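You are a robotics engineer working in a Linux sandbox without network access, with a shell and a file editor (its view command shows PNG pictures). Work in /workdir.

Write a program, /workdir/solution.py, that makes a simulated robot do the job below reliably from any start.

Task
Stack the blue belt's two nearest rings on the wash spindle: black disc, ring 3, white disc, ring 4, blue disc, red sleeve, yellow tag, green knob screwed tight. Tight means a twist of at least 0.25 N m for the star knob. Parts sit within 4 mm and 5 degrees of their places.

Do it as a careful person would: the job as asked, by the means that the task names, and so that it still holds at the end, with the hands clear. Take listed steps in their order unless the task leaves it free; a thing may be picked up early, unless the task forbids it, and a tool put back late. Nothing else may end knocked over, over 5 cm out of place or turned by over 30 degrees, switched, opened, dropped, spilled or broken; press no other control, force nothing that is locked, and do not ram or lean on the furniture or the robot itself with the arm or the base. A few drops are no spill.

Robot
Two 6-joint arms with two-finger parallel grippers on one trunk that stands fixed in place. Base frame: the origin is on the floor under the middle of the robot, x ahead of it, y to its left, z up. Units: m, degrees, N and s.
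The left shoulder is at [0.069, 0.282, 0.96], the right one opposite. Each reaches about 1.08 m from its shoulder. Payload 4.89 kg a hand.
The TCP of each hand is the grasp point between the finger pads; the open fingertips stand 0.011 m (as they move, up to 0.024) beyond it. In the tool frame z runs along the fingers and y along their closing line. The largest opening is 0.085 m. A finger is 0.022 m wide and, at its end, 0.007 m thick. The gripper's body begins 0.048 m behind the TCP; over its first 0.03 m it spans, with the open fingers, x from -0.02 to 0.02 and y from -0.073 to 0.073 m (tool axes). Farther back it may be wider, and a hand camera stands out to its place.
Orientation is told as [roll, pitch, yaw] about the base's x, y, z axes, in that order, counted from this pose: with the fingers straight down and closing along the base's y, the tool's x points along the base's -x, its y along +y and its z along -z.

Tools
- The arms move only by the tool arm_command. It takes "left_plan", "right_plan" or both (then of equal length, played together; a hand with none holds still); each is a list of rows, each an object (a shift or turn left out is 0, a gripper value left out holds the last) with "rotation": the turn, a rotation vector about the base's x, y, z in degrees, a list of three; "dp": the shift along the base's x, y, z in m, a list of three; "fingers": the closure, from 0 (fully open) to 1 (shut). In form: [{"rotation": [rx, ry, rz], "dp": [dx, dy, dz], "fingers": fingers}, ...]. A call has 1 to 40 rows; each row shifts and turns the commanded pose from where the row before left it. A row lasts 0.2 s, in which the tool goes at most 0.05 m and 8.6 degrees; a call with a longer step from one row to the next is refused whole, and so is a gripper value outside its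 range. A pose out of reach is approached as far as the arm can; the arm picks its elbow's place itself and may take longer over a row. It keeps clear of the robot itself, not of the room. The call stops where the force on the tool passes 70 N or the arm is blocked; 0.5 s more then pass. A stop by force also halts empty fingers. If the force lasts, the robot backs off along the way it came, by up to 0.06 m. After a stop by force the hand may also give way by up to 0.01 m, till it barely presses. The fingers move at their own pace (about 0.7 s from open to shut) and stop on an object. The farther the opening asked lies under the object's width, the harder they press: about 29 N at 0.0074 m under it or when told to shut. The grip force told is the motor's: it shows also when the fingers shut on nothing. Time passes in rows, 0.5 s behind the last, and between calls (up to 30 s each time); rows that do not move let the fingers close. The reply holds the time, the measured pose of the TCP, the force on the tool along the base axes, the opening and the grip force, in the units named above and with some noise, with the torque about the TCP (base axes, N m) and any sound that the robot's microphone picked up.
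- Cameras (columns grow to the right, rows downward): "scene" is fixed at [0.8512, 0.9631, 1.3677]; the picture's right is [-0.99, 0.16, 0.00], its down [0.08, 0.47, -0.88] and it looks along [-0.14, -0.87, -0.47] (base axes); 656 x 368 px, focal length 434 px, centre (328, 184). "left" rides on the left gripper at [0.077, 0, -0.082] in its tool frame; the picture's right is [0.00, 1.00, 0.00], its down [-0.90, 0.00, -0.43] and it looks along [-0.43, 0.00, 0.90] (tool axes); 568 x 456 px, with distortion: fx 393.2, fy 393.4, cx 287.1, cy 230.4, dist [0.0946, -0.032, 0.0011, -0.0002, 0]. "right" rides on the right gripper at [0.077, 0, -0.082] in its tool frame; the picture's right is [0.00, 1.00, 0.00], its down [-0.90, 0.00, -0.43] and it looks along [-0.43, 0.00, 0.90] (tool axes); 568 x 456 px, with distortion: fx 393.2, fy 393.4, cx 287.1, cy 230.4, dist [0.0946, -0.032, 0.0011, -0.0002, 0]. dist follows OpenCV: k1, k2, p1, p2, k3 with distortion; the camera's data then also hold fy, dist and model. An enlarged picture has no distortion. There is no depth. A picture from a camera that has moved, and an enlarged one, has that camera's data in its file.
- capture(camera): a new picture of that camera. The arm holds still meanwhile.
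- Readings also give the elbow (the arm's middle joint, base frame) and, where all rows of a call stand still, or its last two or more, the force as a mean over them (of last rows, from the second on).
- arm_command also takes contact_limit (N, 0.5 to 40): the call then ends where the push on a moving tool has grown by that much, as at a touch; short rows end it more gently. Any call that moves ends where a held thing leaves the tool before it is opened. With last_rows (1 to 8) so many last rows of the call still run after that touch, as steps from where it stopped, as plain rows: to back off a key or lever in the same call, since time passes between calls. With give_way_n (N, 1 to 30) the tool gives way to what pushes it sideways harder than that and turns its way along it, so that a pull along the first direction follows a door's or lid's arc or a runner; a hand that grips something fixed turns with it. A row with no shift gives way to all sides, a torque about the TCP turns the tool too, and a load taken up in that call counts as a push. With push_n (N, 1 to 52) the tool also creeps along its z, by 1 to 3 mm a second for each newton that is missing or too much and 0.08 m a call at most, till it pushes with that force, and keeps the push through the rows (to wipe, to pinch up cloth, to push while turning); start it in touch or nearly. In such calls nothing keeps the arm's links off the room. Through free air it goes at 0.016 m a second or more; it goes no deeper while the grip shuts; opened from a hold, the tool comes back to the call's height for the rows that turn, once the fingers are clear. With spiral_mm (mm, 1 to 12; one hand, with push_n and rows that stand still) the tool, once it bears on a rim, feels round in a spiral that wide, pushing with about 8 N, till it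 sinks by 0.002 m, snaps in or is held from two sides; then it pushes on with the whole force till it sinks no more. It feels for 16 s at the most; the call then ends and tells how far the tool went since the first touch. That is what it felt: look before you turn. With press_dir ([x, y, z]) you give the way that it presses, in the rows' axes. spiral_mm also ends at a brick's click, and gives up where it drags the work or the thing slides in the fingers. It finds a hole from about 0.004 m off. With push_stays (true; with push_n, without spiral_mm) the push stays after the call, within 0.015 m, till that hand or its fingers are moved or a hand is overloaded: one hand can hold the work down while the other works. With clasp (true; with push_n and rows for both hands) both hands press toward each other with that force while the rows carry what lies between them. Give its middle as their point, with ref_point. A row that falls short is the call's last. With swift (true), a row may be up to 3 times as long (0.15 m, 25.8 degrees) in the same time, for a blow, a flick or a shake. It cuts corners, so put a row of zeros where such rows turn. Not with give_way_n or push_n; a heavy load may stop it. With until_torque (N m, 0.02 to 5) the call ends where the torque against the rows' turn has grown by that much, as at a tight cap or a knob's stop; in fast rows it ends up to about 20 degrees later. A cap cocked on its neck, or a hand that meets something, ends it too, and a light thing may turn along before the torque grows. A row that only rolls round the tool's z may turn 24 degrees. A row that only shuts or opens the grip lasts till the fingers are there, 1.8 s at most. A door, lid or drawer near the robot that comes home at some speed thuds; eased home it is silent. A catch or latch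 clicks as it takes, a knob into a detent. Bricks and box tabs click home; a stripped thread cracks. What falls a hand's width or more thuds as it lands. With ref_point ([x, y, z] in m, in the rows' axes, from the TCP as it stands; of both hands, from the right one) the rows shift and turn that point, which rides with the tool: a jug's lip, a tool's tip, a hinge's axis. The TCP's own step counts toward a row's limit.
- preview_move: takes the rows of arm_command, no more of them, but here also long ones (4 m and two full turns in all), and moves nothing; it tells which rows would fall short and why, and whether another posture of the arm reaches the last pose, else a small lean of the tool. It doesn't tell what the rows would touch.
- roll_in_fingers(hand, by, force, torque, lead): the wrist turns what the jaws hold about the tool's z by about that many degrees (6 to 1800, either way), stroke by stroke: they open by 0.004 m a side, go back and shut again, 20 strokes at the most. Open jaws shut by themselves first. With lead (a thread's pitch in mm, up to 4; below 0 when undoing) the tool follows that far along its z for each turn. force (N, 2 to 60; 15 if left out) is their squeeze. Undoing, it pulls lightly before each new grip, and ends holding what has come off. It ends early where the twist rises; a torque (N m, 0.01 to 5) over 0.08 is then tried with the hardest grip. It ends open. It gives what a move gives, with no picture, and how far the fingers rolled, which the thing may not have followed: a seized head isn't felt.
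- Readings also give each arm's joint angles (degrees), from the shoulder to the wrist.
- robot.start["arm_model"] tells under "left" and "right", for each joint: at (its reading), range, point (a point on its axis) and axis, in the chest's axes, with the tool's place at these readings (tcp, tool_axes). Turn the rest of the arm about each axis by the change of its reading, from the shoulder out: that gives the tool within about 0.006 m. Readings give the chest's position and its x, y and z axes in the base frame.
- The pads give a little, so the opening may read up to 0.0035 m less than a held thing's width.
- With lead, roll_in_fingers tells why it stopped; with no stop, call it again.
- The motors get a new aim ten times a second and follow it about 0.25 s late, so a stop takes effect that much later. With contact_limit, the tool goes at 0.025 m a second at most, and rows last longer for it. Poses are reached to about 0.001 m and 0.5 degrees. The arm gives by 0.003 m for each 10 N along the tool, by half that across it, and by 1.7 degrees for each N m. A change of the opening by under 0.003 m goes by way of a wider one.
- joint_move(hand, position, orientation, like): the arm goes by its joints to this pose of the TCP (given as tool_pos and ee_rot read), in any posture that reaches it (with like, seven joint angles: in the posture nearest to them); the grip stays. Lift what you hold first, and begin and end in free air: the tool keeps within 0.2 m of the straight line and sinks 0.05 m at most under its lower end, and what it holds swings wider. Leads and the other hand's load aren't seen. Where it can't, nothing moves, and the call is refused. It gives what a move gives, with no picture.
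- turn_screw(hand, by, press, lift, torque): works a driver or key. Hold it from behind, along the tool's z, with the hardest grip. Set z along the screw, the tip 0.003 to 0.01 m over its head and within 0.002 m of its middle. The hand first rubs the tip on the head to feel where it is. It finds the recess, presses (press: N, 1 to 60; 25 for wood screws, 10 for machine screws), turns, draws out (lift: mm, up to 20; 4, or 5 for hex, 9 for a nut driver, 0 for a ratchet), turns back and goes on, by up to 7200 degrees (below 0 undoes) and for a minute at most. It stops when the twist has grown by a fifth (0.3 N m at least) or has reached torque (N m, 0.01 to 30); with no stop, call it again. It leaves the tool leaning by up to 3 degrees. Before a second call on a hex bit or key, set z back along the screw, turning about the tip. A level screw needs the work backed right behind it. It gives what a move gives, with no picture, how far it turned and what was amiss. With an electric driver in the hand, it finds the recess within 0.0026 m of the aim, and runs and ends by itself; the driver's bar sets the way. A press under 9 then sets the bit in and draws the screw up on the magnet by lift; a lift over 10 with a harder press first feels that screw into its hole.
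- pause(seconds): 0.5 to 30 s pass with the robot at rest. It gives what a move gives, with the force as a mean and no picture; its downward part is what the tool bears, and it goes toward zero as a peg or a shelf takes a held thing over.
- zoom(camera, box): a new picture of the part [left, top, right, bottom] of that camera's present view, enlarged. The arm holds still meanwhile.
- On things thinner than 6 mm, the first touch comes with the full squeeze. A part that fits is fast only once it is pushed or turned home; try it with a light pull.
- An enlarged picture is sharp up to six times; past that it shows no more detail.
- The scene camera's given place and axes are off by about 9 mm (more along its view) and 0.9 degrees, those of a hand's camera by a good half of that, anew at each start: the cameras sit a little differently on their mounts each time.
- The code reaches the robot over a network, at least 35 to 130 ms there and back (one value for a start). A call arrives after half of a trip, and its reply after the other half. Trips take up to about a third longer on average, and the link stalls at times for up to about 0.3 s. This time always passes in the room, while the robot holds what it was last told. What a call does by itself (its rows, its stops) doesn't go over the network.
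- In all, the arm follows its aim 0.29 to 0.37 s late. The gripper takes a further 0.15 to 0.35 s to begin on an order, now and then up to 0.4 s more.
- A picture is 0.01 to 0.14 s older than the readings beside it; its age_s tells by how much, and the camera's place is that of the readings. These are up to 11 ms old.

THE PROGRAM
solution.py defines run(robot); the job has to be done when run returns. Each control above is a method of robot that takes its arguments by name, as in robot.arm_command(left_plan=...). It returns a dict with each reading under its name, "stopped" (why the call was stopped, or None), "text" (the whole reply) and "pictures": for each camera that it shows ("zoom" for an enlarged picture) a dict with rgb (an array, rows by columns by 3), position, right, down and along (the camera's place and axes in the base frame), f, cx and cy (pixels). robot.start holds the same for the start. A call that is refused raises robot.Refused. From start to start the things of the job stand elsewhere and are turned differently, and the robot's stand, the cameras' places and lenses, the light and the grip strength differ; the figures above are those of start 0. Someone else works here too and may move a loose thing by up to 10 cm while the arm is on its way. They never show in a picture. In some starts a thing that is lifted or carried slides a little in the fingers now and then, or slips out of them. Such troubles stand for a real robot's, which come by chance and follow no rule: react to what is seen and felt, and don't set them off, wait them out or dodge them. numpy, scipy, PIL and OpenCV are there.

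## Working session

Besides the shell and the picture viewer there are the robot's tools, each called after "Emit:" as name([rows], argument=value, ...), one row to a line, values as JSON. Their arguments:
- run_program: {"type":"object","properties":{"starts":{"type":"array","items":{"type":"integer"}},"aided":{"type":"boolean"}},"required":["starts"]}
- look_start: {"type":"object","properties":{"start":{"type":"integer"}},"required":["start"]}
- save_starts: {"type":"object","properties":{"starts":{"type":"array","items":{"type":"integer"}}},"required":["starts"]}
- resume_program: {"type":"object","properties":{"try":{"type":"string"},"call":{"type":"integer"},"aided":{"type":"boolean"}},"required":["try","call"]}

Start 0 reads:
time: 0.0
left_tool_pos: [0.5694, 0.3205, 1.0766]
left_ee_rot: [0.0, 0.0, 0.0]
left_force: [0.0, -0.7, -0.7]
left_wrist_torque: [0.0, -0.03, -0.02]
left_opening: 0.0851
left_finger_force: 0.1
left_joint angles: [-3.9, 2.0, 0.0, 97.7, 99.7, 90.0, -3.9]
left_elbow: [0.0736, 0.4111, 1.3871]
right_tool_pos: [0.54, -0.1502, 1.1247]
right_ee_rot: [0.0, 0.0, 0.0]
right_force: [0.2, 0.6, 0.4]
right_wrist_torque: [-0.01, 0.0, -0.01]
right_opening: 0.0853
right_finger_force: 0.0
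right_joint angles: [15.3, 5.7, 0.0, 86.6, 92.4, 90.0, 15.3]
right_elbow: [0.0985, -0.401, 1.3834]
chest position: [-0.0, -0.0001, 0.9599]
chest axes: [[1.0, 0.0, 0.0], [0.0, 1.0, 0.0], [0.0, 0.0, 1.0]]
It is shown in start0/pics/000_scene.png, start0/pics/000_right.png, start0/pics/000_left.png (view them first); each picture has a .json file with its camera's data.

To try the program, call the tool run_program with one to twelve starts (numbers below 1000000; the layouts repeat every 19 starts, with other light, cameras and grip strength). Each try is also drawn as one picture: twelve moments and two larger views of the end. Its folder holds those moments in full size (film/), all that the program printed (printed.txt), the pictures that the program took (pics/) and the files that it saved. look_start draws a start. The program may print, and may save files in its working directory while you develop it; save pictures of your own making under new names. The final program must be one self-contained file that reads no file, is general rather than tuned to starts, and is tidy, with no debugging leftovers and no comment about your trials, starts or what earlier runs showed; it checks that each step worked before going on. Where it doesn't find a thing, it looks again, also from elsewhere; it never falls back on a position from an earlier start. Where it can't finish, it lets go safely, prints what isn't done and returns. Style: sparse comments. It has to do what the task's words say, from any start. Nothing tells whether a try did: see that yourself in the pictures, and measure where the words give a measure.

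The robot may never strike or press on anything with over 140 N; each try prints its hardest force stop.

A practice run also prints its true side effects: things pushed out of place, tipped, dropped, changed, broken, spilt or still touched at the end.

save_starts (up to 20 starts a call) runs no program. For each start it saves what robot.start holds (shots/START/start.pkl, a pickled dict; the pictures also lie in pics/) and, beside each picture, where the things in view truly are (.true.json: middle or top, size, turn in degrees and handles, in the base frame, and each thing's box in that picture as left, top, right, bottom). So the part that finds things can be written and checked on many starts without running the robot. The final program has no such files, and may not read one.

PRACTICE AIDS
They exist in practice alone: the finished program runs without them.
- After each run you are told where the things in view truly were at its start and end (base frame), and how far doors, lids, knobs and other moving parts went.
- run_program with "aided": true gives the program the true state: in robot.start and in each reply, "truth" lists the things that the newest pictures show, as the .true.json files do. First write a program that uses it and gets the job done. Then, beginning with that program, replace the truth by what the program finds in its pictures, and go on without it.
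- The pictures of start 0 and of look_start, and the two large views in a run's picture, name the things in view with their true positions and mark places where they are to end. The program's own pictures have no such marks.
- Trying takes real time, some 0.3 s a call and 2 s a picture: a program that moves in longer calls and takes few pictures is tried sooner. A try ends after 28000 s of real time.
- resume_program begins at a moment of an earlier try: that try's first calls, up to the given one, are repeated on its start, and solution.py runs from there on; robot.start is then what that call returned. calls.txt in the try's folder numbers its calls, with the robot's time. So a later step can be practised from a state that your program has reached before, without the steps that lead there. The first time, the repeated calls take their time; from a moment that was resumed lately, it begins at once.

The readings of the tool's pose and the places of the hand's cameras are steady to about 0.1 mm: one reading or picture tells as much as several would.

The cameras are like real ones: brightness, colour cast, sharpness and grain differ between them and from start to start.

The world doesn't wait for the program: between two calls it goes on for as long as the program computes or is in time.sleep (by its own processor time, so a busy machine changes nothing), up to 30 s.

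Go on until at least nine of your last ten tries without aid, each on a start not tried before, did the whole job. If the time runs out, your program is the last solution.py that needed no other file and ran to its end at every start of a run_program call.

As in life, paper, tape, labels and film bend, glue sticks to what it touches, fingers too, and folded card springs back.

```bash
cd /workdir; ls -laR . | head -50; cat start0/pics/*.json; nproc; free -g; python3 -c "import numpy, scipy, cv2, PIL; print(numpy.__version__, scipy.__version__, cv2.__version__, PIL.__version__)"; python3 --version
```

```text
.:
total 16
drwxr-xr-x  4 agent agent 4096 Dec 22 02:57 .
drwxr-xr-x 22 root  root  4096 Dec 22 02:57 ..
drwxr-xr-x  2 agent agent 4096 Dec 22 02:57 pics
drwxr-xr-x  3 agent agent 4096 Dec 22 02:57 start0

./pics:
total 8
drwxr-xr-x 2 agent agent 4096 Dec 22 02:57 .
drwxr-xr-x 4 agent agent 4096 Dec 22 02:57 ..

./start0:
total 12
drwxr-xr-x 3 agent agent 4096 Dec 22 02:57 .
drwxr-xr-x 4 agent agent 4096 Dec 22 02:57 ..
drwxr-xr-x 2 agent agent 4096 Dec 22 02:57 pics

./start0/pics:
total 968
drwxr-xr-x 2 agent agent   4096 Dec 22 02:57 .
drwxr-xr-x 3 agent agent   4096 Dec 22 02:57 ..
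-rw-r--r-- 1 agent agent    274 Jan  1  1970 000_left.json
-rw-r--r-- 1 agent agent 303036 Jan  1  1970 000_left.png
-rw-r--r-- 1 agent agent    269 Jan  1  1970 000_right.json
-rw-r--r-- 1 agent agent 281147 Jan  1  1970 000_right.png
-rw-r--r-- 1 agent agent    197 Jan  1  1970 000_scene.json
-rw-r--r-- 1 agent agent 382518 Jan  1  1970 000_scene.png
{"position": [0.4925, 0.3209, 1.1583], "right": [0.0001, 1.0, -0.0004], "down": [0.9025, 0.0001, 0.4308], "along": [0.4308, -0.0004, -0.9025], "f": 393.2, "cx": 287.1, "cy": 230.4, "fy": 393.4, "dist": [0.0946, -0.032, 0.0011, -0.0002, 0], "model": "radial", "age_s": 0.047}{"position": [0.4633, -0.15, 1.2058], "right": [0.0003, 1.0, -0.0007], "down": [0.9024, 0.0, 0.4311], "along": [0.4311, -0.0007, -0.9024], "f": 393.2, "cx": 287.1, "cy": 230.4, "fy": 393.4, "dist": [0.0946, -0.032, 0.0011, -0.0002, 0], "model": "radial", "age_s": 0.04}{"position": [0.8512, 0.9631, 1.3677], "right": [-0.9868, 0.1621, 0.0], "down": [0.0768, 0.4676, -0.8806], "along": [-0.1427, -0.869, -0.4739], "f": 433.9, "cx": 328.0, "cy": 184.0, "age_s": 0.067}2
               total        used        free      shared  buff/cache   available
Mem:               3           0           3           0           0           3
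Swap:              0           0           0
2.3.5 1.16.1 4.12.0 12.3.0
Python 3.13.15
```

View /workdir/start0/pics/000_scene.png

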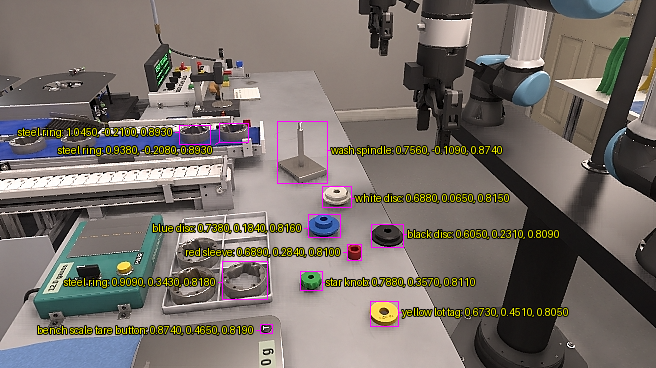

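View /workdir/start0/pics/000_right.png

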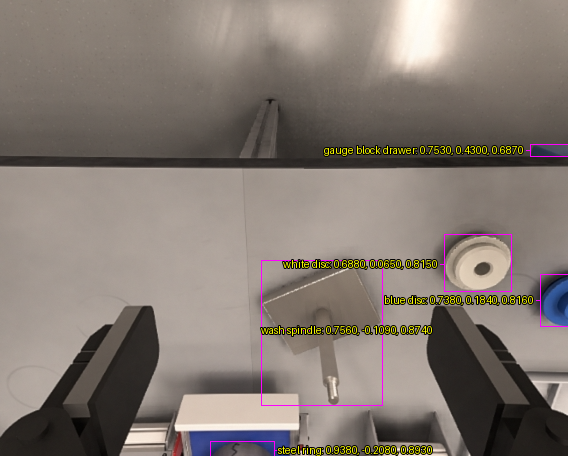

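View /workdir/start0/pics/000_left.png

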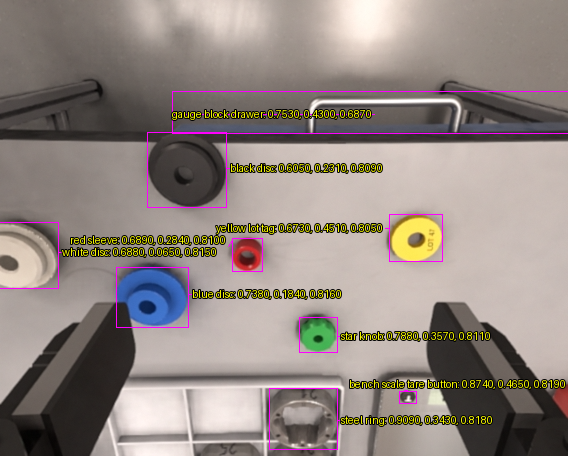

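Emit:
save_starts(starts=[0,1,2,3,4,5,6,7,8,9,10,11,12,13,14,15,16,17,18])

```text
shots/0: start.pkl, pics/000_scene.true.json, pics/000_right.true.json, pics/000_left.true.json
shots/1: start.pkl, pics/000_scene.true.json, pics/000_right.true.json, pics/000_left.true.json
shots/2: start.pkl, pics/000_scene.true.json, pics/000_right.true.json, pics/000_left.true.json
shots/3: start.pkl, pics/000_scene.true.json, pics/000_right.true.json, pics/000_left.true.json
shots/4: start.pkl, pics/000_scene.true.json, pics/000_right.true.json, pics/000_left.true.json
shots/5: start.pkl, pics/000_scene.true.json, pics/000_right.true.json, pics/000_left.true.json
shots/6: start.pkl, pics/000_scene.true.json, pics/000_right.true.json, pics/000_left.true.json
shots/7: start.pkl, pics/000_scene.true.json, pics/000_right.true.json, pics/000_left.true.json
shots/8: start.pkl, pics/000_scene.true.json, pics/000_right.true.json, pics/000_left.true.json
shots/9: start.pkl, pics/000_scene.true.json, pics/000_right.true.json, pics/000_left.true.json
shots/10: start.pkl, pics/000_scene.true.json, pics/000_right.true.json, pics/000_left.true.json
shots/11: start.pkl, pics/000_scene.true.json, pics/000_right.true.json, pics/000_left.true.json
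shots/12: start.pkl, pics/000_scene.true.json, pics/000_right.true.json, pics/000_left.true.json
shots/13: start.pkl, pics/000_scene.true.json, pics/000_right.true.json, pics/000_left.true.json
shots/14: start.pkl, pics/000_scene.true.json, pics/000_right.true.json, pics/000_left.true.json
shots/15: start.pkl, pics/000_scene.true.json, pics/000_right.true.json, pics/000_left.true.json
shots/16: start.pkl, pics/000_scene.true.json, pics/000_right.true.json, pics/000_left.true.json
shots/17: start.pkl, pics/000_scene.true.json, pics/000_right.true.json, pics/000_left.true.json
shots/18: start.pkl, pics/000_scene.true.json, pics/000_right.true.json, pics/000_left.true.json
```

```bash
cd /workdir; ls -R shots/0; cat shots/0/pics/000_scene.true.json; echo; cat shots/0/pics/000_right.true.json; echo; python3 -c "
import pickle
d=pickle.load(open('shots/0/start.pkl','rb'))
for k,v in d.items():
    if k=='pictures':
        for c,p in v.items(): print(c,{a:(b if a!='rgb' else b.shape) for a,b in p.items()})
    else: print(k,repr(v))
"
```

```text
shots/0:
pics
start.pkl

shots/0/pics:
000_left.json
000_left.png
000_left.true.json
000_right.json
000_right.png
000_right.true.json
000_scene.json
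000_scene.png
000_scene.true.json
{"time_s": 0.0, "things": [{"name": "wash spindle", "centre": [0.756, -0.109, 0.874], "size": [0.12, 0.09, 0.149], "yaw": 116.0, "tilt": 0, "foot_top_z": [0.8, 0.949], "box": [277, 121, 327, 183]}, {"name": "black disc", "centre": [0.605, 0.231, 0.809], "size": [0.07, 0.07, 0.018], "yaw": -125.0, "tilt": 0, "foot_top_z": [0.8, 0.818], "box": [371, 224, 403, 247]}, {"name": "white disc", "centre": [0.688, 0.065, 0.815], "size": [0.07, 0.07, 0.03], "yaw": -25.0, "tilt": 0, "foot_top_z": [0.8, 0.83], "box": [322, 186, 351, 207]}, {"name": "blue disc", "centre": [0.738, 0.184, 0.816], "size": [0.07, 0.07, 0.032], "yaw": 145.0, "tilt": 0, "foot_top_z": [0.8, 0.832], "box": [308, 214, 340, 237]}, {"name": "red sleeve", "centre": [0.689, 0.284, 0.81], "size": [0.028, 0.027, 0.02], "yaw": 128.0, "tilt": 0, "foot_top_z": [0.8, 0.82], "box": [347, 244, 361, 260]}, {"name": "yellow lot tag", "centre": [0.673, 0.451, 0.805], "size": [0.048, 0.046, 0.01], "yaw": -177.0, "tilt": 0, "foot_top_z": [0.8, 0.81], "box": [370, 301, 398, 326]}, {"name": "steel ring", "centre": [0.938, -0.208, 0.893], "size": [0.08, 0.08, 0.026], "yaw": -17.0, "tilt": 0, "foot_top_z": [0.88, 0.906], "box": [219, 123, 248, 142]}, {"name": "steel ring", "centre": [1.045, -0.21, 0.893], "size": [0.08, 0.08, 0.026], "yaw": -65.0, "tilt": 0, "foot_top_z": [0.88, 0.906], "box": [179, 125, 210, 144]}, {"name": "star knob", "centre": [0.788, 0.357, 0.811], "size": [0.04, 0.04, 0.022], "yaw": 154.0, "tilt": 0, "foot_top_z": [0.8, 0.822], "box": [300, 271, 322, 290]}, {"name": "bench scale tare button", "centre": [0.874, 0.465, 0.819], "handles": [[0.874, 0.465, 0.821]], "moves": "slides", "axis": [0.0, 0.0, -1.0], "now": -0.0, "shut_open": [0.0, 0.002], "box": [260, 324, 272, 333]}, {"name":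 "steel ring", "centre": [0.909, 0.343, 0.818], "size": [0.08, 0.08, 0.026], "yaw": -90.0, "tilt": 0, "foot_top_z": [0.805, 0.831], "box": [222, 261, 267, 299]}, {"name": "gauge block drawer", "centre": [0.753, 0.43, 0.687], "handles": [[0.557, 0.43, 0.705]], "moves": "slides", "axis": [-1.0, 0.0, 0.0], "now": 0.0, "shut_open": [0.0, 0.36]}]}
{"time_s": 0.0, "things": [{"name": "wash spindle", "centre": [0.756, -0.109, 0.874], "size": [0.12, 0.09, 0.149], "yaw": 116.0, "tilt": 0, "foot_top_z": [0.8, 0.949], "box": [261, 260, 382, 405]}, {"name": "black disc", "centre": [0.605, 0.231, 0.809], "size": [0.07, 0.07, 0.018], "yaw": -125.0, "tilt": 0, "foot_top_z": [0.8, 0.818]}, {"name": "white disc", "centre": [0.688, 0.065, 0.815], "size": [0.07, 0.07, 0.03], "yaw": -25.0, "tilt": 0, "foot_top_z": [0.8, 0.83], "box": [444, 234, 511, 291]}, {"name": "blue disc", "centre": [0.738, 0.184, 0.816], "size": [0.07, 0.07, 0.032], "yaw": 145.0, "tilt": 0, "foot_top_z": [0.8, 0.832], "box": [540, 274, 581, 326]}, {"name": "red sleeve", "centre": [0.689, 0.284, 0.81], "size": [0.028, 0.027, 0.02], "yaw": 128.0, "tilt": 0, "foot_top_z": [0.8, 0.82]}, {"name": "yellow lot tag", "centre": [0.673, 0.451, 0.805], "size": [0.048, 0.046, 0.01], "yaw": -177.0, "tilt": 0, "foot_top_z": [0.8, 0.81]}, {"name": "steel ring", "centre": [0.938, -0.208, 0.893], "size": [0.08, 0.08, 0.026], "yaw": -17.0, "tilt": 0, "foot_top_z": [0.88, 0.906], "box": [210, 441, 274, 462]}, {"name": "steel ring", "centre": [1.045, -0.21, 0.893], "size": [0.08, 0.08, 0.026], "yaw": -65.0, "tilt": 0, "foot_top_z": [0.88, 0.906]}, {"name": "star knob", "centre": [0.788, 0.357, 0.811], "size": [0.04, 0.04, 0.022], "yaw": 154.0, "tilt": 0, "foot_top_z": [0.8, 0.822]}, {"name": "bench scale tare button", "centre": [0.874, 0.465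, 0.819], "handles": [[0.874, 0.465, 0.821]], "moves": "slides", "axis": [0.0, 0.0, -1.0], "now": -0.0, "shut_open": [0.0, 0.002]}, {"name": "steel ring", "centre": [0.909, 0.343, 0.818], "size": [0.08, 0.08, 0.026], "yaw": -90.0, "tilt": 0, "foot_top_z": [0.805, 0.831]}, {"name": "gauge block drawer", "centre": [0.753, 0.43, 0.687], "handles": [[0.557, 0.43, 0.705]], "moves": "slides", "axis": [-1.0, 0.0, 0.0], "now": 0.0, "shut_open": [0.0, 0.36], "box": [530, 144, 580, 156]}]}
stopped None
text 'time: 0.0\nleft_tool_pos: [0.5694, 0.3205, 1.0766]\nleft_ee_rot: [0.0, 0.0, 0.0]\nleft_force: [0.0, -0.7, -0.7]\nleft_wrist_torque: [0.0, -0.03, -0.02]\nleft_opening: 0.0851\nleft_finger_force: 0.1\nleft_joint angles: [-3.9, 2.0, 0.0, 97.7, 99.7, 90.0, -3.9]\nleft_elbow: [0.0736, 0.4111, 1.3871]\nright_tool_pos: [0.54, -0.1502, 1.1247]\nright_ee_rot: [0.0, 0.0, 0.0]\nright_force: [0.2, 0.6, 0.4]\nright_wrist_torque: [-0.01, 0.0, -0.01]\nright_opening: 0.0853\nright_finger_force: 0.0\nright_joint angles: [15.3, 5.7, 0.0, 86.6, 92.4, 90.0, 15.3]\nright_elbow: [0.0985, -0.401, 1.3834]\nchest position: [-0.0, -0.0001, 0.9599]\nchest axes: [[1.0, 0.0, 0.0], [0.0, 1.0, 0.0], [0.0, 0.0, 1.0]]'
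time 0.0
left_tool_pos [0.5694, 0.3205, 1.0766]
left_ee_rot [0.0, 0.0, 0.0]
left_force [0.0, -0.7, -0.7]
left_wrist_torque [0.0, -0.03, -0.02]
left_opening 0.0851
left_finger_force 0.1
left_joint angles [-3.9, 2.0, 0.0, 97.7, 99.7, 90.0, -3.9]
left_elbow [0.0736, 0.4111, 1.3871]
right_tool_pos [0.54, -0.1502, 1.1247]
right_ee_rot [0.0, 0.0, 0.0]
right_force [0.2, 0.6, 0.4]
right_wrist_torque [-0.01, 0.0, -0.01]
right_opening 0.0853
right_finger_force 0.0
right_joint angles [15.3, 5.7, 0.0, 86.6, 92.4, 90.0, 15.3]
right_elbow [0.0985, -0.401, 1.3834]
chest position [-0.0, -0.0001, 0.9599]
chest axes [[1.0, 0.0, 0.0], [0.0, 1.0, 0.0], [0.0, 0.0, 1.0]]
scene {'position': array([0.8512, 0.9631, 1.3677]), 'right': array([-0.9868,  0.1621,  0.    ]), 'down': array([ 0.0768,  0.4676, -0.8806]), 'along': array([-0.1427, -0.869 , -0.4739]), 'f': 433.9, 'cx': 328.0, 'cy': 184.0, 'age_s': 0.067, 'rgb': (368, 656, 3)}
right {'position': array([ 0.4633, -0.15  ,  1.2058]), 'right': array([ 3.e-04,  1.e+00, -7.e-04]), 'down': array([0.9024, 0.    , 0.4311]), 'along': array([ 4.311e-01, -7.000e-04, -9.024e-01]), 'f': 393.2, 'cx': 287.1, 'cy': 230.4, 'fy': 393.4, 'dist': array([ 0.0946, -0.032 ,  0.0011, -0.0002,  0.    ]), 'model': 'radial', 'age_s': 0.04, 'rgb': (456, 568, 3)}
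left {'position': array([0.4925, 0.3209, 1.1583]), 'right': array([ 1.e-04,  1.e+00, -4.e-04]), 'down': array([9.025e-01, 1.000e-04, 4.308e-01]), 'along': array([ 4.308e-01, -4.000e-04, -9.025e-01]), 'f': 393.2, 'cx': 287.1, 'cy': 230.4, 'fy': 393.4, 'dist': array([ 0.0946, -0.032 ,  0.0011, -0.0002,  0.    ]), 'model': 'radial', 'age_s': 0.047, 'rgb': (456, 568, 3)}
arm_model {'left': {'at': [-3.9, 2.01, 0.0, 97.69, 99.7, 90.0, -3.9], 'range': [[-170.0, 170.0], [-95.0, 112.0], [0.0, 0.0], [2.0, 164.0], [-66.0, 273.0], [-170.0, 170.0], [-175.0, 175.0]], 'point': [[0.06, 0.42, 0.0], [0.0694, 0.2823, 0.0], [0.0694, 0.2823, 0.0], [0.0754, 0.414, 0.4247], [0.4609, 0.4403, 0.3587], [0.4695, 0.3136, 0.3587], [0.5693, 0.3204, 0.2587]], 'axis': [[0.0, 0.0, -1.0], [-0.068, 0.9977, 0.0], [0.0, 0.0, 0.0], [-0.068, 0.9977, 0.0], [0.068, -0.9977, 0.0], [0.9977, 0.068, 0.0], [0.0, 0.0, 1.0]], 'slides': [False, False, False, False, False, False, False], 'tcp': [0.5693, 0.3204, 0.1166], 'tool_axes': [[-1.0, 0.0, 0.0], [0.0, 1.0, 0.0], [0.0, 0.0, -1.0]]}, 'right': {'at': [15.26, 5.74, 0.0, 86.63, 92.37, 90.0, 15.26], 'range': [[-170.0, 170.0], [-95.0, 112.0], [0.0, 0.0], [2.0, 164.0], [-66.0, 273.0], [-170.0, 170.0], [-175.0, 175.0]], 'point': [[0.06, -0.42, 0.0], [0.0237, -0.2869, 0.0], [0.0237, -0.2869, 0.0], [0.0992, -0.4021, 0.4229], [0.477, -0.299, 0.4067], [0.4436, -0.1765, 0.4067], [0.5401, -0.1502, 0.3067]], 'axis': [[0.0, 0.0, 1.0], [-0.2632, 0.9648, 0.0], [0.0, 0.0, 0.0], [-0.2632, 0.9648, 0.0], [0.2632, -0.9648, 0.0], [-0.9648, -0.2632, -0.0001], [0.0001, 0.0, -1.0]], 'slides': [False, False, False, False, False, False, False], 'tcp': [0.5401, -0.1501, 0.1646], 'tool_axes': [[-1.0, 0.0001, -0.0001], [0.0001, 1.0, 0.0], [0.0001, 0.0, -1.0]]}}
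```

```bash
cd /workdir; python3 -c "
import json,pickle
for s in range(19):
    t=json.load(open(f'shots/{s}/pics/000_scene.true.json'))['things']
    d=pickle.load(open(f'shots/{s}/start.pkl','rb'))
    print('---',s,d['left_tool_pos'],d['right_tool_pos'],d['left_ee_rot'],d['right_ee_rot'],d['chest position'],d['scene']['position'],d['scene']['along'],d['scene']['f'],d['left']['f'],d['left']['dist'],d['left']['rgb'].shape)
    for x in t:
        if 'size' in x: print('   ',x['name'],x['centre'],x['size'],x['yaw'],x['tilt'],x['foot_top_z'])
" > layouts.txt; head -120 layouts.txt
python3 -c "
import pickle,numpy as np
from PIL import Image
ims=[pickle.load(open(f'/workdir/shots/{s}/start.pkl','rb')) for s in range(19)]
for k in range(0,19,6):
    sub=[d['scene']['rgb'] for d in ims[k:k+6]]
    while len(sub)<6: sub.append(sub[0]*0)
    Image.fromarray(np.vstack([np.hstack(sub[i:i+2]) for i in (0,2,4)])).save(f'/tmp/sc{k}.png')
"
```

```text
Traceback (most recent call last):
  File "<string>", line 6, in <module>
    print('---',s,d['left_tool_pos'],d['right_tool_pos'],d['left_ee_rot'],d['right_ee_rot'],d['chest position'],d['scene']['position'],d['scene']['along'],d['scene']['f'],d['left']['f'],d['left']['dist'],d['left']['rgb'].shape)
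                                                                                                                ~^^^^^^^^^
KeyError: 'scene'
Traceback (most recent call last):
  File "<string>", line 6, in <module>
    sub=[d['scene']['rgb'] for d in ims[k:k+6]]
         ~^^^^^^^^^
KeyError: 'scene'
```

View /tmp/sc0.png

```text
The path /tmp/sc0.png does not exist. Please provide a valid path.
```

```bash
cd /workdir; python3 -c "
import json,pickle
for s in range(19):
    t=json.load(open(f'shots/{s}/pics/000_scene.true.json'))['things']
    d=pickle.load(open(f'shots/{s}/start.pkl','rb')); p=d['pictures']
    print('---',s,d['left_tool_pos'],d['right_tool_pos'],d['left_ee_rot'],d['right_ee_rot'],d['chest position'],p['scene']['position'],p['scene']['along'],p['scene']['f'],p['left']['f'],p['left']['dist'],p['left']['rgb'].shape)
    print('   '+' | '.join(f\"{x['name'].split()[0]} {x['centre']} {x['yaw']}\" for x in t if 'size' in x))
" > layouts.txt; cat layouts.txt
python3 -c "
import pickle,numpy as np
from PIL import Image
ims=[pickle.load(open(f'/workdir/shots/{s}/start.pkl','rb'))['pictures'] for s in range(19)]
for k in range(0,19,6):
    sub=[d['scene']['rgb'] for d in ims[k:k+6]]
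    while len(sub)<6: sub.append(sub[0]*0)
    Image.fromarray(np.vstack([np.hstack(sub[i:i+2]) for i in (0,2,4)])).save(f'/tmp/sc{k}.png')
"
```

```text
--- 0 [0.5694, 0.3205, 1.0766] [0.54, -0.1502, 1.1247] [0.0, 0.0, 0.0] [0.0, 0.0, 0.0] [-0.0, -0.0001, 0.9599] [0.8512 0.9631 1.3677] [-0.1427 -0.869  -0.4739] 433.9 393.2 [ 0.0946 -0.032   0.0011 -0.0002  0.    ] (456, 568, 3)
   wash [0.756, -0.109, 0.874] 116.0 | black [0.605, 0.231, 0.809] -125.0 | white [0.688, 0.065, 0.815] -25.0 | blue [0.738, 0.184, 0.816] 145.0 | red [0.689, 0.284, 0.81] 128.0 | yellow [0.673, 0.451, 0.805] -177.0 | steel [0.938, -0.208, 0.893] -17.0 | steel [1.045, -0.21, 0.893] -65.0 | star [0.788, 0.357, 0.811] 154.0 | steel [0.909, 0.343, 0.818] -90.0
--- 1 [0.6327, 0.3461, 1.0631] [0.5473, -0.1204, 1.115] [0.0, 0.0, 0.0] [0.0, 0.0, 0.0] [0.0001, -0.0002, 0.9602] [1.4845 0.3887 1.2918] [-0.8864 -0.3238 -0.3309] 505.5 393.2 [ 0.0946 -0.032   0.0011 -0.0002  0.    ] (456, 568, 3)
   wash [0.666, -0.019, 0.874] 170.0 | black [0.491, 0.167, 0.809] -22.0 | white [0.635, 0.144, 0.815] -82.0 | blue [0.628, 0.322, 0.816] -95.0 | red [0.602, 0.487, 0.81] 148.0 | yellow [0.518, 0.418, 0.805] 68.0 | steel [0.797, -0.151, 0.893] -19.0 | steel [0.904, -0.163, 0.893] -69.0 | star [0.539, 0.261, 0.811] -78.0 | steel [0.759, 0.393, 0.818] -90.0 | parts [0.805, 0.3, 0.809] -90.0 | steel [0.852, 0.3, 0.818] -22.0 | steel [0.852, 0.393, 0.818] -39.0 | bench [0.81, 0.57, 0.809] -90.0
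--- 2 [0.6751, 0.3709, 1.0943] [0.572, -0.248, 1.1498] [0.0, 0.0, 0.0] [0.0, 0.0, 0.0] [0.0001, -0.0001, 0.96] [ 1.2432 -0.7048  1.1874] [-0.637   0.7118 -0.296 ] 505.5 393.2 [ 0.0946 -0.032   0.0011 -0.0002  0.    ] (456, 568, 3)
   wash [0.717, -0.145, 0.874] 43.0 | black [0.69, 0.084, 0.809] -142.0 | white [0.805, -0.007, 0.815] -15.0 | blue [0.734, 0.216, 0.816] -123.0 | red [0.597, 0.332, 0.81] -170.0 | yellow [0.606, 0.223, 0.805] -92.0 | steel [0.901, -0.257, 0.893] -18.0 | steel [0.995, -0.261, 0.893] -65.0 | star [0.693, 0.349, 0.811] 105.0 | steel [0.859, 0.293, 0.818] -90.0 | bench [0.91, 0.47, 0.809] -90.0 | steel [0.952, 0.293, 0.818] -39.0 | parts [0.905, 0.2, 0.809] -90.0 | steel [0.952, 0.2, 0.818] -22.0
--- 3 [0.5213, 0.3153, 1.0751] [0.5174, -0.2163, 1.0764] [0.0, 0.0, 0.0] [0.0, 0.0, 0.0] [0.0, 0.0, 0.9599] [1.4487 0.5724 1.2169] [-0.7558 -0.5891 -0.2859] 505.5 393.2 [ 0.0946 -0.032   0.0011 -0.0002  0.    ] (456, 568, 3)
   wash [0.829, -0.049, 0.874] 131.0 | black [0.555, 0.174, 0.809] -145.0 | white [0.615, 0.049, 0.815] 161.0 | blue [0.744, 0.213, 0.816] -75.0 | red [0.752, 0.387, 0.81] 59.0 | yellow [0.75, 0.121, 0.805] 148.0 | steel [0.9, -0.207, 0.893] -17.0 | steel [0.995, -0.211, 0.893] -65.0 | star [0.643, 0.3, 0.811] -81.0 | steel [0.859, 0.343, 0.818] -90.0
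--- 4 [0.6279, 0.3878, 1.1074] [0.5283, -0.1868, 1.1008] [0.0, 0.0, 0.0] [0.1, 0.0, 0.0] [0.0001, 0.0001, 0.9602] [0.884  1.0043 1.1364] [-0.2905 -0.9339 -0.2086] 505.5 393.2 [ 0.0946 -0.032   0.0011 -0.0002  0.    ] (456, 568, 3)
   wash [0.583, -0.071, 0.874] 62.0 | black [0.506, 0.135, 0.809] -36.0 | white [0.578, 0.255, 0.815] 8.0 | blue [0.621, 0.416, 0.816] -179.0 | red [0.52, 0.35, 0.81] -179.0 | yellow [0.63, 0.125, 0.805] 170.0 | steel [0.799, -0.208, 0.893] -16.0 | steel [0.983, -0.174, 0.893] -60.0 | star [0.482, 0.265, 0.811] 78.0 | steel [0.759, 0.343, 0.818] -90.0 | steel [0.852, 0.343, 0.818] -39.0 | bench [0.81, 0.52, 0.809] -90.0 | parts [0.805, 0.25, 0.809] -90.0 | steel [0.852, 0.25, 0.818] -22.0
--- 5 [0.4931, 0.2669, 1.1298] [0.5541, -0.2209, 1.0661] [0.0, 0.0, 0.0] [0.0, 0.0, 0.0] [-0.0002, 0.0002, 0.9601] [1.0067 0.8766 1.2327] [-0.4291 -0.8427 -0.3253] 505.5 393.2 [ 0.0946 -0.032   0.0011 -0.0002  0.    ] (456, 568, 3)
   wash [0.654, -0.13, 0.874] 141.0 | black [0.572, 0.27, 0.809] 152.0 | white [0.586, 0.067, 0.815] 83.0 | blue [0.69, 0.181, 0.816] -71.0 | red [0.55, 0.368, 0.81] 86.0 | yellow [0.542, 0.174, 0.805] -109.0 | steel [0.829, -0.273, 0.893] 12.0 | steel [0.945, -0.26, 0.893] -65.0 | star [0.693, 0.372, 0.811] -46.0 | steel [0.809, 0.293, 0.818] -90.0
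--- 6 [0.543, 0.1397, 1.0651] [0.6636, -0.4536, 1.1054] [0.0, 0.0, 0.0] [0.0, 0.0, -0.1] [-0.0, -0.0001, 0.96] [1.1042 0.7407 1.2644] [-0.4579 -0.8129 -0.3598] 505.5 393.2 [ 0.0946 -0.032   0.0011 -0.0002  0.    ] (456, 568, 3)
   wash [0.688, -0.264, 0.874] 2.0 | black [0.612, 0.33, 0.809] 71.0 | white [0.65, -0.001, 0.815] -110.0 | blue [0.725, 0.272, 0.816] 14.0 | red [0.606, 0.206, 0.81] 119.0 | yellow [0.744, 0.013, 0.805] 139.0 | steel [0.907, -0.31, 0.893] -20.0 | steel [0.995, -0.311, 0.893] -65.0 | star [0.638, 0.137, 0.811] -62.0 | steel [0.859, 0.243, 0.818] -90.0 | parts [0.905, 0.15, 0.809] -90.0
--- 7 [0.6346, 0.4133, 1.0612] [0.5235, -0.2008, 1.1449] [0.0, 0.0, 0.0] [0.0, 0.0, 0.0] [0.0001, 0.0, 0.9599] [ 0.4263 -0.7716  1.3797] [ 0.2724  0.8532 -0.4448] 505.5 393.2 [ 0.0946 -0.032   0.0011 -0.0002  0.    ] (456, 568, 3)
   wash [0.614, -0.048, 0.874] -45.0 | black [0.586, 0.156, 0.809] 57.0 | white [0.77, 0.047, 0.815] -84.0 | blue [0.655, 0.27, 0.816] -114.0 | red [0.496, 0.164, 0.81] -20.0 | yellow [0.56, 0.328, 0.805] 83.0 | steel [0.851, -0.203, 0.893] -20.0 | steel [0.977, -0.205, 0.893] -68.0 | star [0.581, 0.401, 0.811] 12.0 | steel [0.809, 0.343, 0.818] -90.0 | bench [0.86, 0.52, 0.809] -90.0 | steel [0.902, 0.343, 0.818] -39.0 | parts [0.855, 0.25, 0.809] -90.0 | steel [0.902, 0.25, 0.818] -22.0
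--- 8 [0.4847, 0.2818, 1.1666] [0.5259, -0.1937, 1.1368] [0.0, 0.0, 0.0] [0.0, 0.0, 0.0] [-0.0002, -0.0, 0.96] [ 0.745  -0.8541  1.1866] [-0.0281  0.9688 -0.2461] 505.5 393.2 [ 0.0946 -0.032   0.0011 -0.0002  0.    ] (456, 568, 3)
   wash [0.678, -0.097, 0.874] 76.0 | black [0.51, -0.017, 0.809] -85.0 | white [0.585, 0.103, 0.815] -80.0 | blue [0.557, 0.225, 0.816] -74.0 | red [0.602, 0.381, 0.81] 13.0 | yellow [0.467, 0.301, 0.805] -177.0 | steel [0.807, -0.26, 0.893] -20.0 | steel [0.913, -0.262, 0.893] -65.0 | star [0.643, 0.279, 0.811] 116.0 | steel [0.759, 0.293, 0.818] -90.0
--- 9 [0.6531, 0.3437, 1.1116] [0.5549, -0.2108, 1.1117] [0.0, 0.0, 0.0] [0.0, 0.0, 0.0] [0.0001, -0.0001, 0.9601] [1.3329 0.5818 1.3159] [-0.7403 -0.5656 -0.3633] 505.5 393.2 [ 0.0946 -0.032   0.0011 -0.0002  0.    ] (456, 568, 3)
   wash [0.574, -0.105, 0.874] 20.0 | black [0.451, 0.155, 0.809] -97.0 | white [0.544, 0.03, 0.815] -17.0 | blue [0.588, 0.325, 0.816] -96.0 | red [0.542, 0.423, 0.81] 49.0 | yellow [0.609, 0.184, 0.805] 8.0 | steel [0.768, -0.216, 0.893] -22.0 | steel [0.915, -0.187, 0.893] 150.0 | star [0.466, 0.325, 0.811] 28.0 | steel [0.709, 0.343, 0.818] -90.0 | steel [0.802, 0.343, 0.818] -39.0 | parts [0.755, 0.25, 0.809] -90.0 | steel [0.802, 0.25, 0.818] -22.0 | bench [0.76, 0.52, 0.809] -90.0
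--- 10 [0.5467, 0.1239, 1.1061] [0.4973, -0.3932, 1.071] [0.0, 0.0, 0.0] [-0.1, 0.0, 0.0] [0.0001, 0.0002, 0.9599] [ 1.2132 -0.8566  1.1921] [-0.615   0.7434 -0.263 ] 505.5 393.2 [ 0.0946 -0.032   0.0011 -0.0002  0.    ] (456, 568, 3)
   wash [0.663, -0.411, 0.874] 102.0 | black [0.737, -0.085, 0.809] -1.0 | white [0.609, 0.202, 0.815] -18.0 | blue [0.709, 0.126, 0.816] -90.0 | red [0.524, 0.174, 0.81] -141.0 | yellow [0.577, 0.061, 0.805] 16.0 | steel [0.84, -0.305, 0.893] -15.0 | steel [0.987, -0.286, 0.893] -145.0 | star [0.559, -0.11, 0.811] 35.0 | steel [0.809, 0.243, 0.818] -90.0 | parts [0.855, 0.15, 0.809] -90.0
--- 11 [0.5469, 0.3304, 1.1591] [0.5378, -0.1581, 1.0943] [0.0, 0.0, 0.0] [0.1, 0.0, 0.0] [0.0001, -0.0001, 0.9601] [1.4644 0.4025 1.3233] [-0.8387 -0.3966 -0.3731] 505.5 393.2 [ 0.0946 -0.032   0.0011 -0.0002  0.    ] (456, 568, 3)
   wash [0.578, -0.097, 0.874] -93.0 | black [0.507, 0.095, 0.809] 145.0 | white [0.625, 0.077, 0.815] 130.0 | blue [0.481, 0.362, 0.816] 180.0 | red [0.618, 0.308, 0.81] -163.0 | yellow [0.631, 0.429, 0.805] -141.0 | steel [0.796, -0.21, 0.893] -23.0 | steel [0.917, -0.216, 0.893] -65.0 | star [0.502, 0.269, 0.811] -54.0 | steel [0.759, 0.343, 0.818] -90.0 | parts [0.805, 0.25, 0.809] -90.0
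--- 12 [0.5656, 0.2077, 1.0928] [0.5137, -0.2243, 1.1634] [0.0, 0.0, 0.0] [0.0, 0.0, 0.0] [0.0001, 0.0, 0.9599] [0.1156 0.7529 1.1464] [ 0.4729 -0.8398 -0.2666] 487.3 393.2 [ 0.0946 -0.032   0.0011 -0.0002  0.    ] (456, 568, 3)
   wash [0.633, -0.136, 0.874] -131.0 | black [0.51, 0.035, 0.809] -102.0 | white [0.6, 0.152, 0.815] -108.0 | blue [0.501, 0.345, 0.816] -82.0 | red [0.609, 0.064, 0.81] 8.0 | yellow [0.477, 0.132, 0.805] 31.0 | steel [0.823, -0.308, 0.893] -21.0 | steel [1.014, -0.31, 0.893] -159.0 | star [0.612, -0.003, 0.811] -149.0 | steel [0.759, 0.243, 0.818] -90.0 | parts [0.805, 0.15, 0.809] -90.0 | steel [0.852, 0.243, 0.818] -39.0 | steel [0.852, 0.15, 0.818] -22.0 | bench [0.81, 0.42, 0.809] -90.0
--- 13 [0.5306, 0.1812, 1.1233] [0.5241, -0.1981, 1.1252] [0.0, 0.0, 0.0] [0.1, -0.1, 0.0] [0.0, 0.0, 0.96] [1.4862 0.0422 1.3006] [-0.9262 -0.1473 -0.3471] 505.5 393.2 [ 0.0946 -0.032   0.0011 -0.0002  0.    ] (456, 568, 3)
   wash [0.534, -0.158, 0.874] 56.0 | black [0.436, 0.043, 0.809] 42.0 | white [0.55, 0.037, 0.815] -36.0 | blue [0.605, 0.195, 0.816] -99.0 | red [0.528, 0.215, 0.81] 176.0 | yellow [0.453, 0.226, 0.805] -66.0 | steel [0.759, -0.299, 0.893] 10.0 | steel [0.882, -0.31, 0.893] 112.0 | star [0.462, 0.334, 0.811] 40.0 | steel [0.709, 0.243, 0.818] -90.0 | parts [0.755, 0.15, 0.809] -90.0 | steel [0.802, 0.15, 0.818] -22.0 | steel [0.802, 0.243, 0.818] -39.0
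--- 14 [0.6167, 0.4898, 1.1123] [0.4633, -0.1021, 1.1574] [0.0, 0.0, 0.0] [0.0, 0.0, 0.0] [0.0, -0.0001, 0.96] [1.4544 0.1198 1.3251] [-0.9196 -0.0256 -0.392 ] 505.5 393.2 [ 0.0946 -0.032   0.0011 -0.0002  0.    ] (456, 568, 3)
   wash [0.557, 0.015, 0.874] -96.0 | black [0.465, 0.174, 0.809] 155.0 | white [0.58, 0.189, 0.815] 91.0 | blue [0.455, 0.522, 0.816] 94.0 | red [0.478, 0.324, 0.81] -176.0 | yellow [0.539, 0.467, 0.805] -93.0 | steel [0.74, -0.162, 0.893] -20.0 | steel [0.845, -0.16, 0.893] -65.0 | star [0.602, 0.301, 0.811] -124.0 | steel [0.709, 0.393, 0.818] -90.0 | bench [0.76, 0.57, 0.809] -90.0 | steel [0.802, 0.393, 0.818] -39.0 | parts [0.755, 0.3, 0.809] -90.0 | steel [0.802, 0.3, 0.818] -22.0
--- 15 [0.5505, 0.231, 1.0772] [0.5163, -0.2179, 1.1137] [0.0, 0.0, 0.0] [0.1, 0.0, 0.0] [0.0001, 0.0002, 0.96] [ 1.3584 -0.4206  1.3161] [-0.7737  0.4295 -0.4658] 484.3 393.2 [ 0.0946 -0.032   0.0011 -0.0002  0.    ] (456, 568, 3)
   wash [0.591, -0.189, 0.874] -108.0 | black [0.48, -0.035, 0.809] 103.0 | white [0.639, -0.031, 0.815] -12.0 | blue [0.628, 0.154, 0.816] -100.0 | red [0.633, 0.362, 0.81] -15.0 | yellow [0.496, 0.094, 0.805] 167.0 | steel [0.789, -0.265, 0.893] -22.0 | steel [0.895, -0.26, 0.893] -65.0 | star [0.602, 0.267, 0.811] -22.0 | steel [0.759, 0.293, 0.818] -90.0 | parts [0.805, 0.2, 0.809] -90.0 | steel [0.852, 0.2, 0.818] -22.0 | steel [0.852, 0.293, 0.818] -39.0 | bench [0.81, 0.47, 0.809] -90.0
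--- 16 [0.591, 0.3294, 1.1292] [0.5141, -0.223, 1.0752] [0.0, 0.0, 0.0] [0.0, 0.0, 0.0] [-0.0001, -0.0001, 0.9602] [0.1259 0.6886 1.2039] [ 0.6373 -0.7021 -0.3176] 474.6 393.2 [ 0.0946 -0.032   0.0011 -0.0002  0.    ] (456, 568, 3)
   wash [0.738, -0.094, 0.874] -1.0 | black [0.584, 0.159, 0.809] 84.0 | white [0.697, 0.061, 0.815] -19.0 | blue [0.73, 0.189, 0.816] -113.0 | red [0.685, 0.386, 0.81] 115.0 | yellow [0.573, 0.303, 0.805] -61.0 | steel [0.92, -0.258, 0.893] -21.0 | steel [1.044, -0.256, 0.893] -152.0 | star [0.659, 0.31, 0.811] -137.0 | steel [0.859, 0.293, 0.818] -90.0
--- 17 [0.663, 0.2779, 1.0937] [0.6594, -0.3938, 1.1144] [0.0, 0.0, 0.0] [-0.1, 0.0, 0.0] [-0.0, -0.0, 0.9601] [1.6671 0.3442 1.1604] [-0.8594 -0.473  -0.1942] 505.5 393.2 [ 0.0946 -0.032   0.0011 -0.0002  0.    ] (456, 568, 3)
   wash [0.74, -0.242, 0.874] 32.0 | black [0.651, -0.106, 0.809] -112.0 | white [0.79, -0.089, 0.815] 110.0 | blue [0.684, 0.148, 0.816] -60.0 | red [0.814, 0.125, 0.81] 126.0 | yellow [0.68, 0.299, 0.805] -106.0 | steel [0.961, -0.339, 0.893] 2.0 | steel [1.11, -0.384, 0.893] 5.0 | star [0.798, 0.302, 0.811] -169.0 | steel [0.909, 0.193, 0.818] -90.0 | bench [0.96, 0.37, 0.809] -90.0 | steel [1.002, 0.193, 0.818] -39.0 | parts [0.955, 0.1, 0.809] -90.0
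--- 18 [0.534, 0.1712, 1.1275] [0.5159, -0.2184, 1.1222] [0.0, 0.0, 0.0] [0.1, 0.0, 0.0] [0.0002, -0.0001, 0.9599] [0.8619 0.873  1.3142] [-0.233  -0.889  -0.3943] 495.1 393.2 [ 0.0946 -0.032   0.0011 -0.0002  0.    ] (456, 568, 3)
   wash [0.803, -0.171, 0.874] 142.0 | black [0.621, -0.096, 0.809] 29.0 | white [0.697, 0.016, 0.815] 53.0 | blue [0.67, 0.161, 0.816] -119.0 | red [0.543, 0.159, 0.81] 141.0 | yellow [0.552, 0.092, 0.805] 94.0 | steel [0.826, -0.336, 0.893] -41.0 | steel [1.026, -0.328, 0.893] -57.0 | star [0.637, 0.307, 0.811] 113.0 | steel [0.809, 0.243, 0.818] -90.0
```

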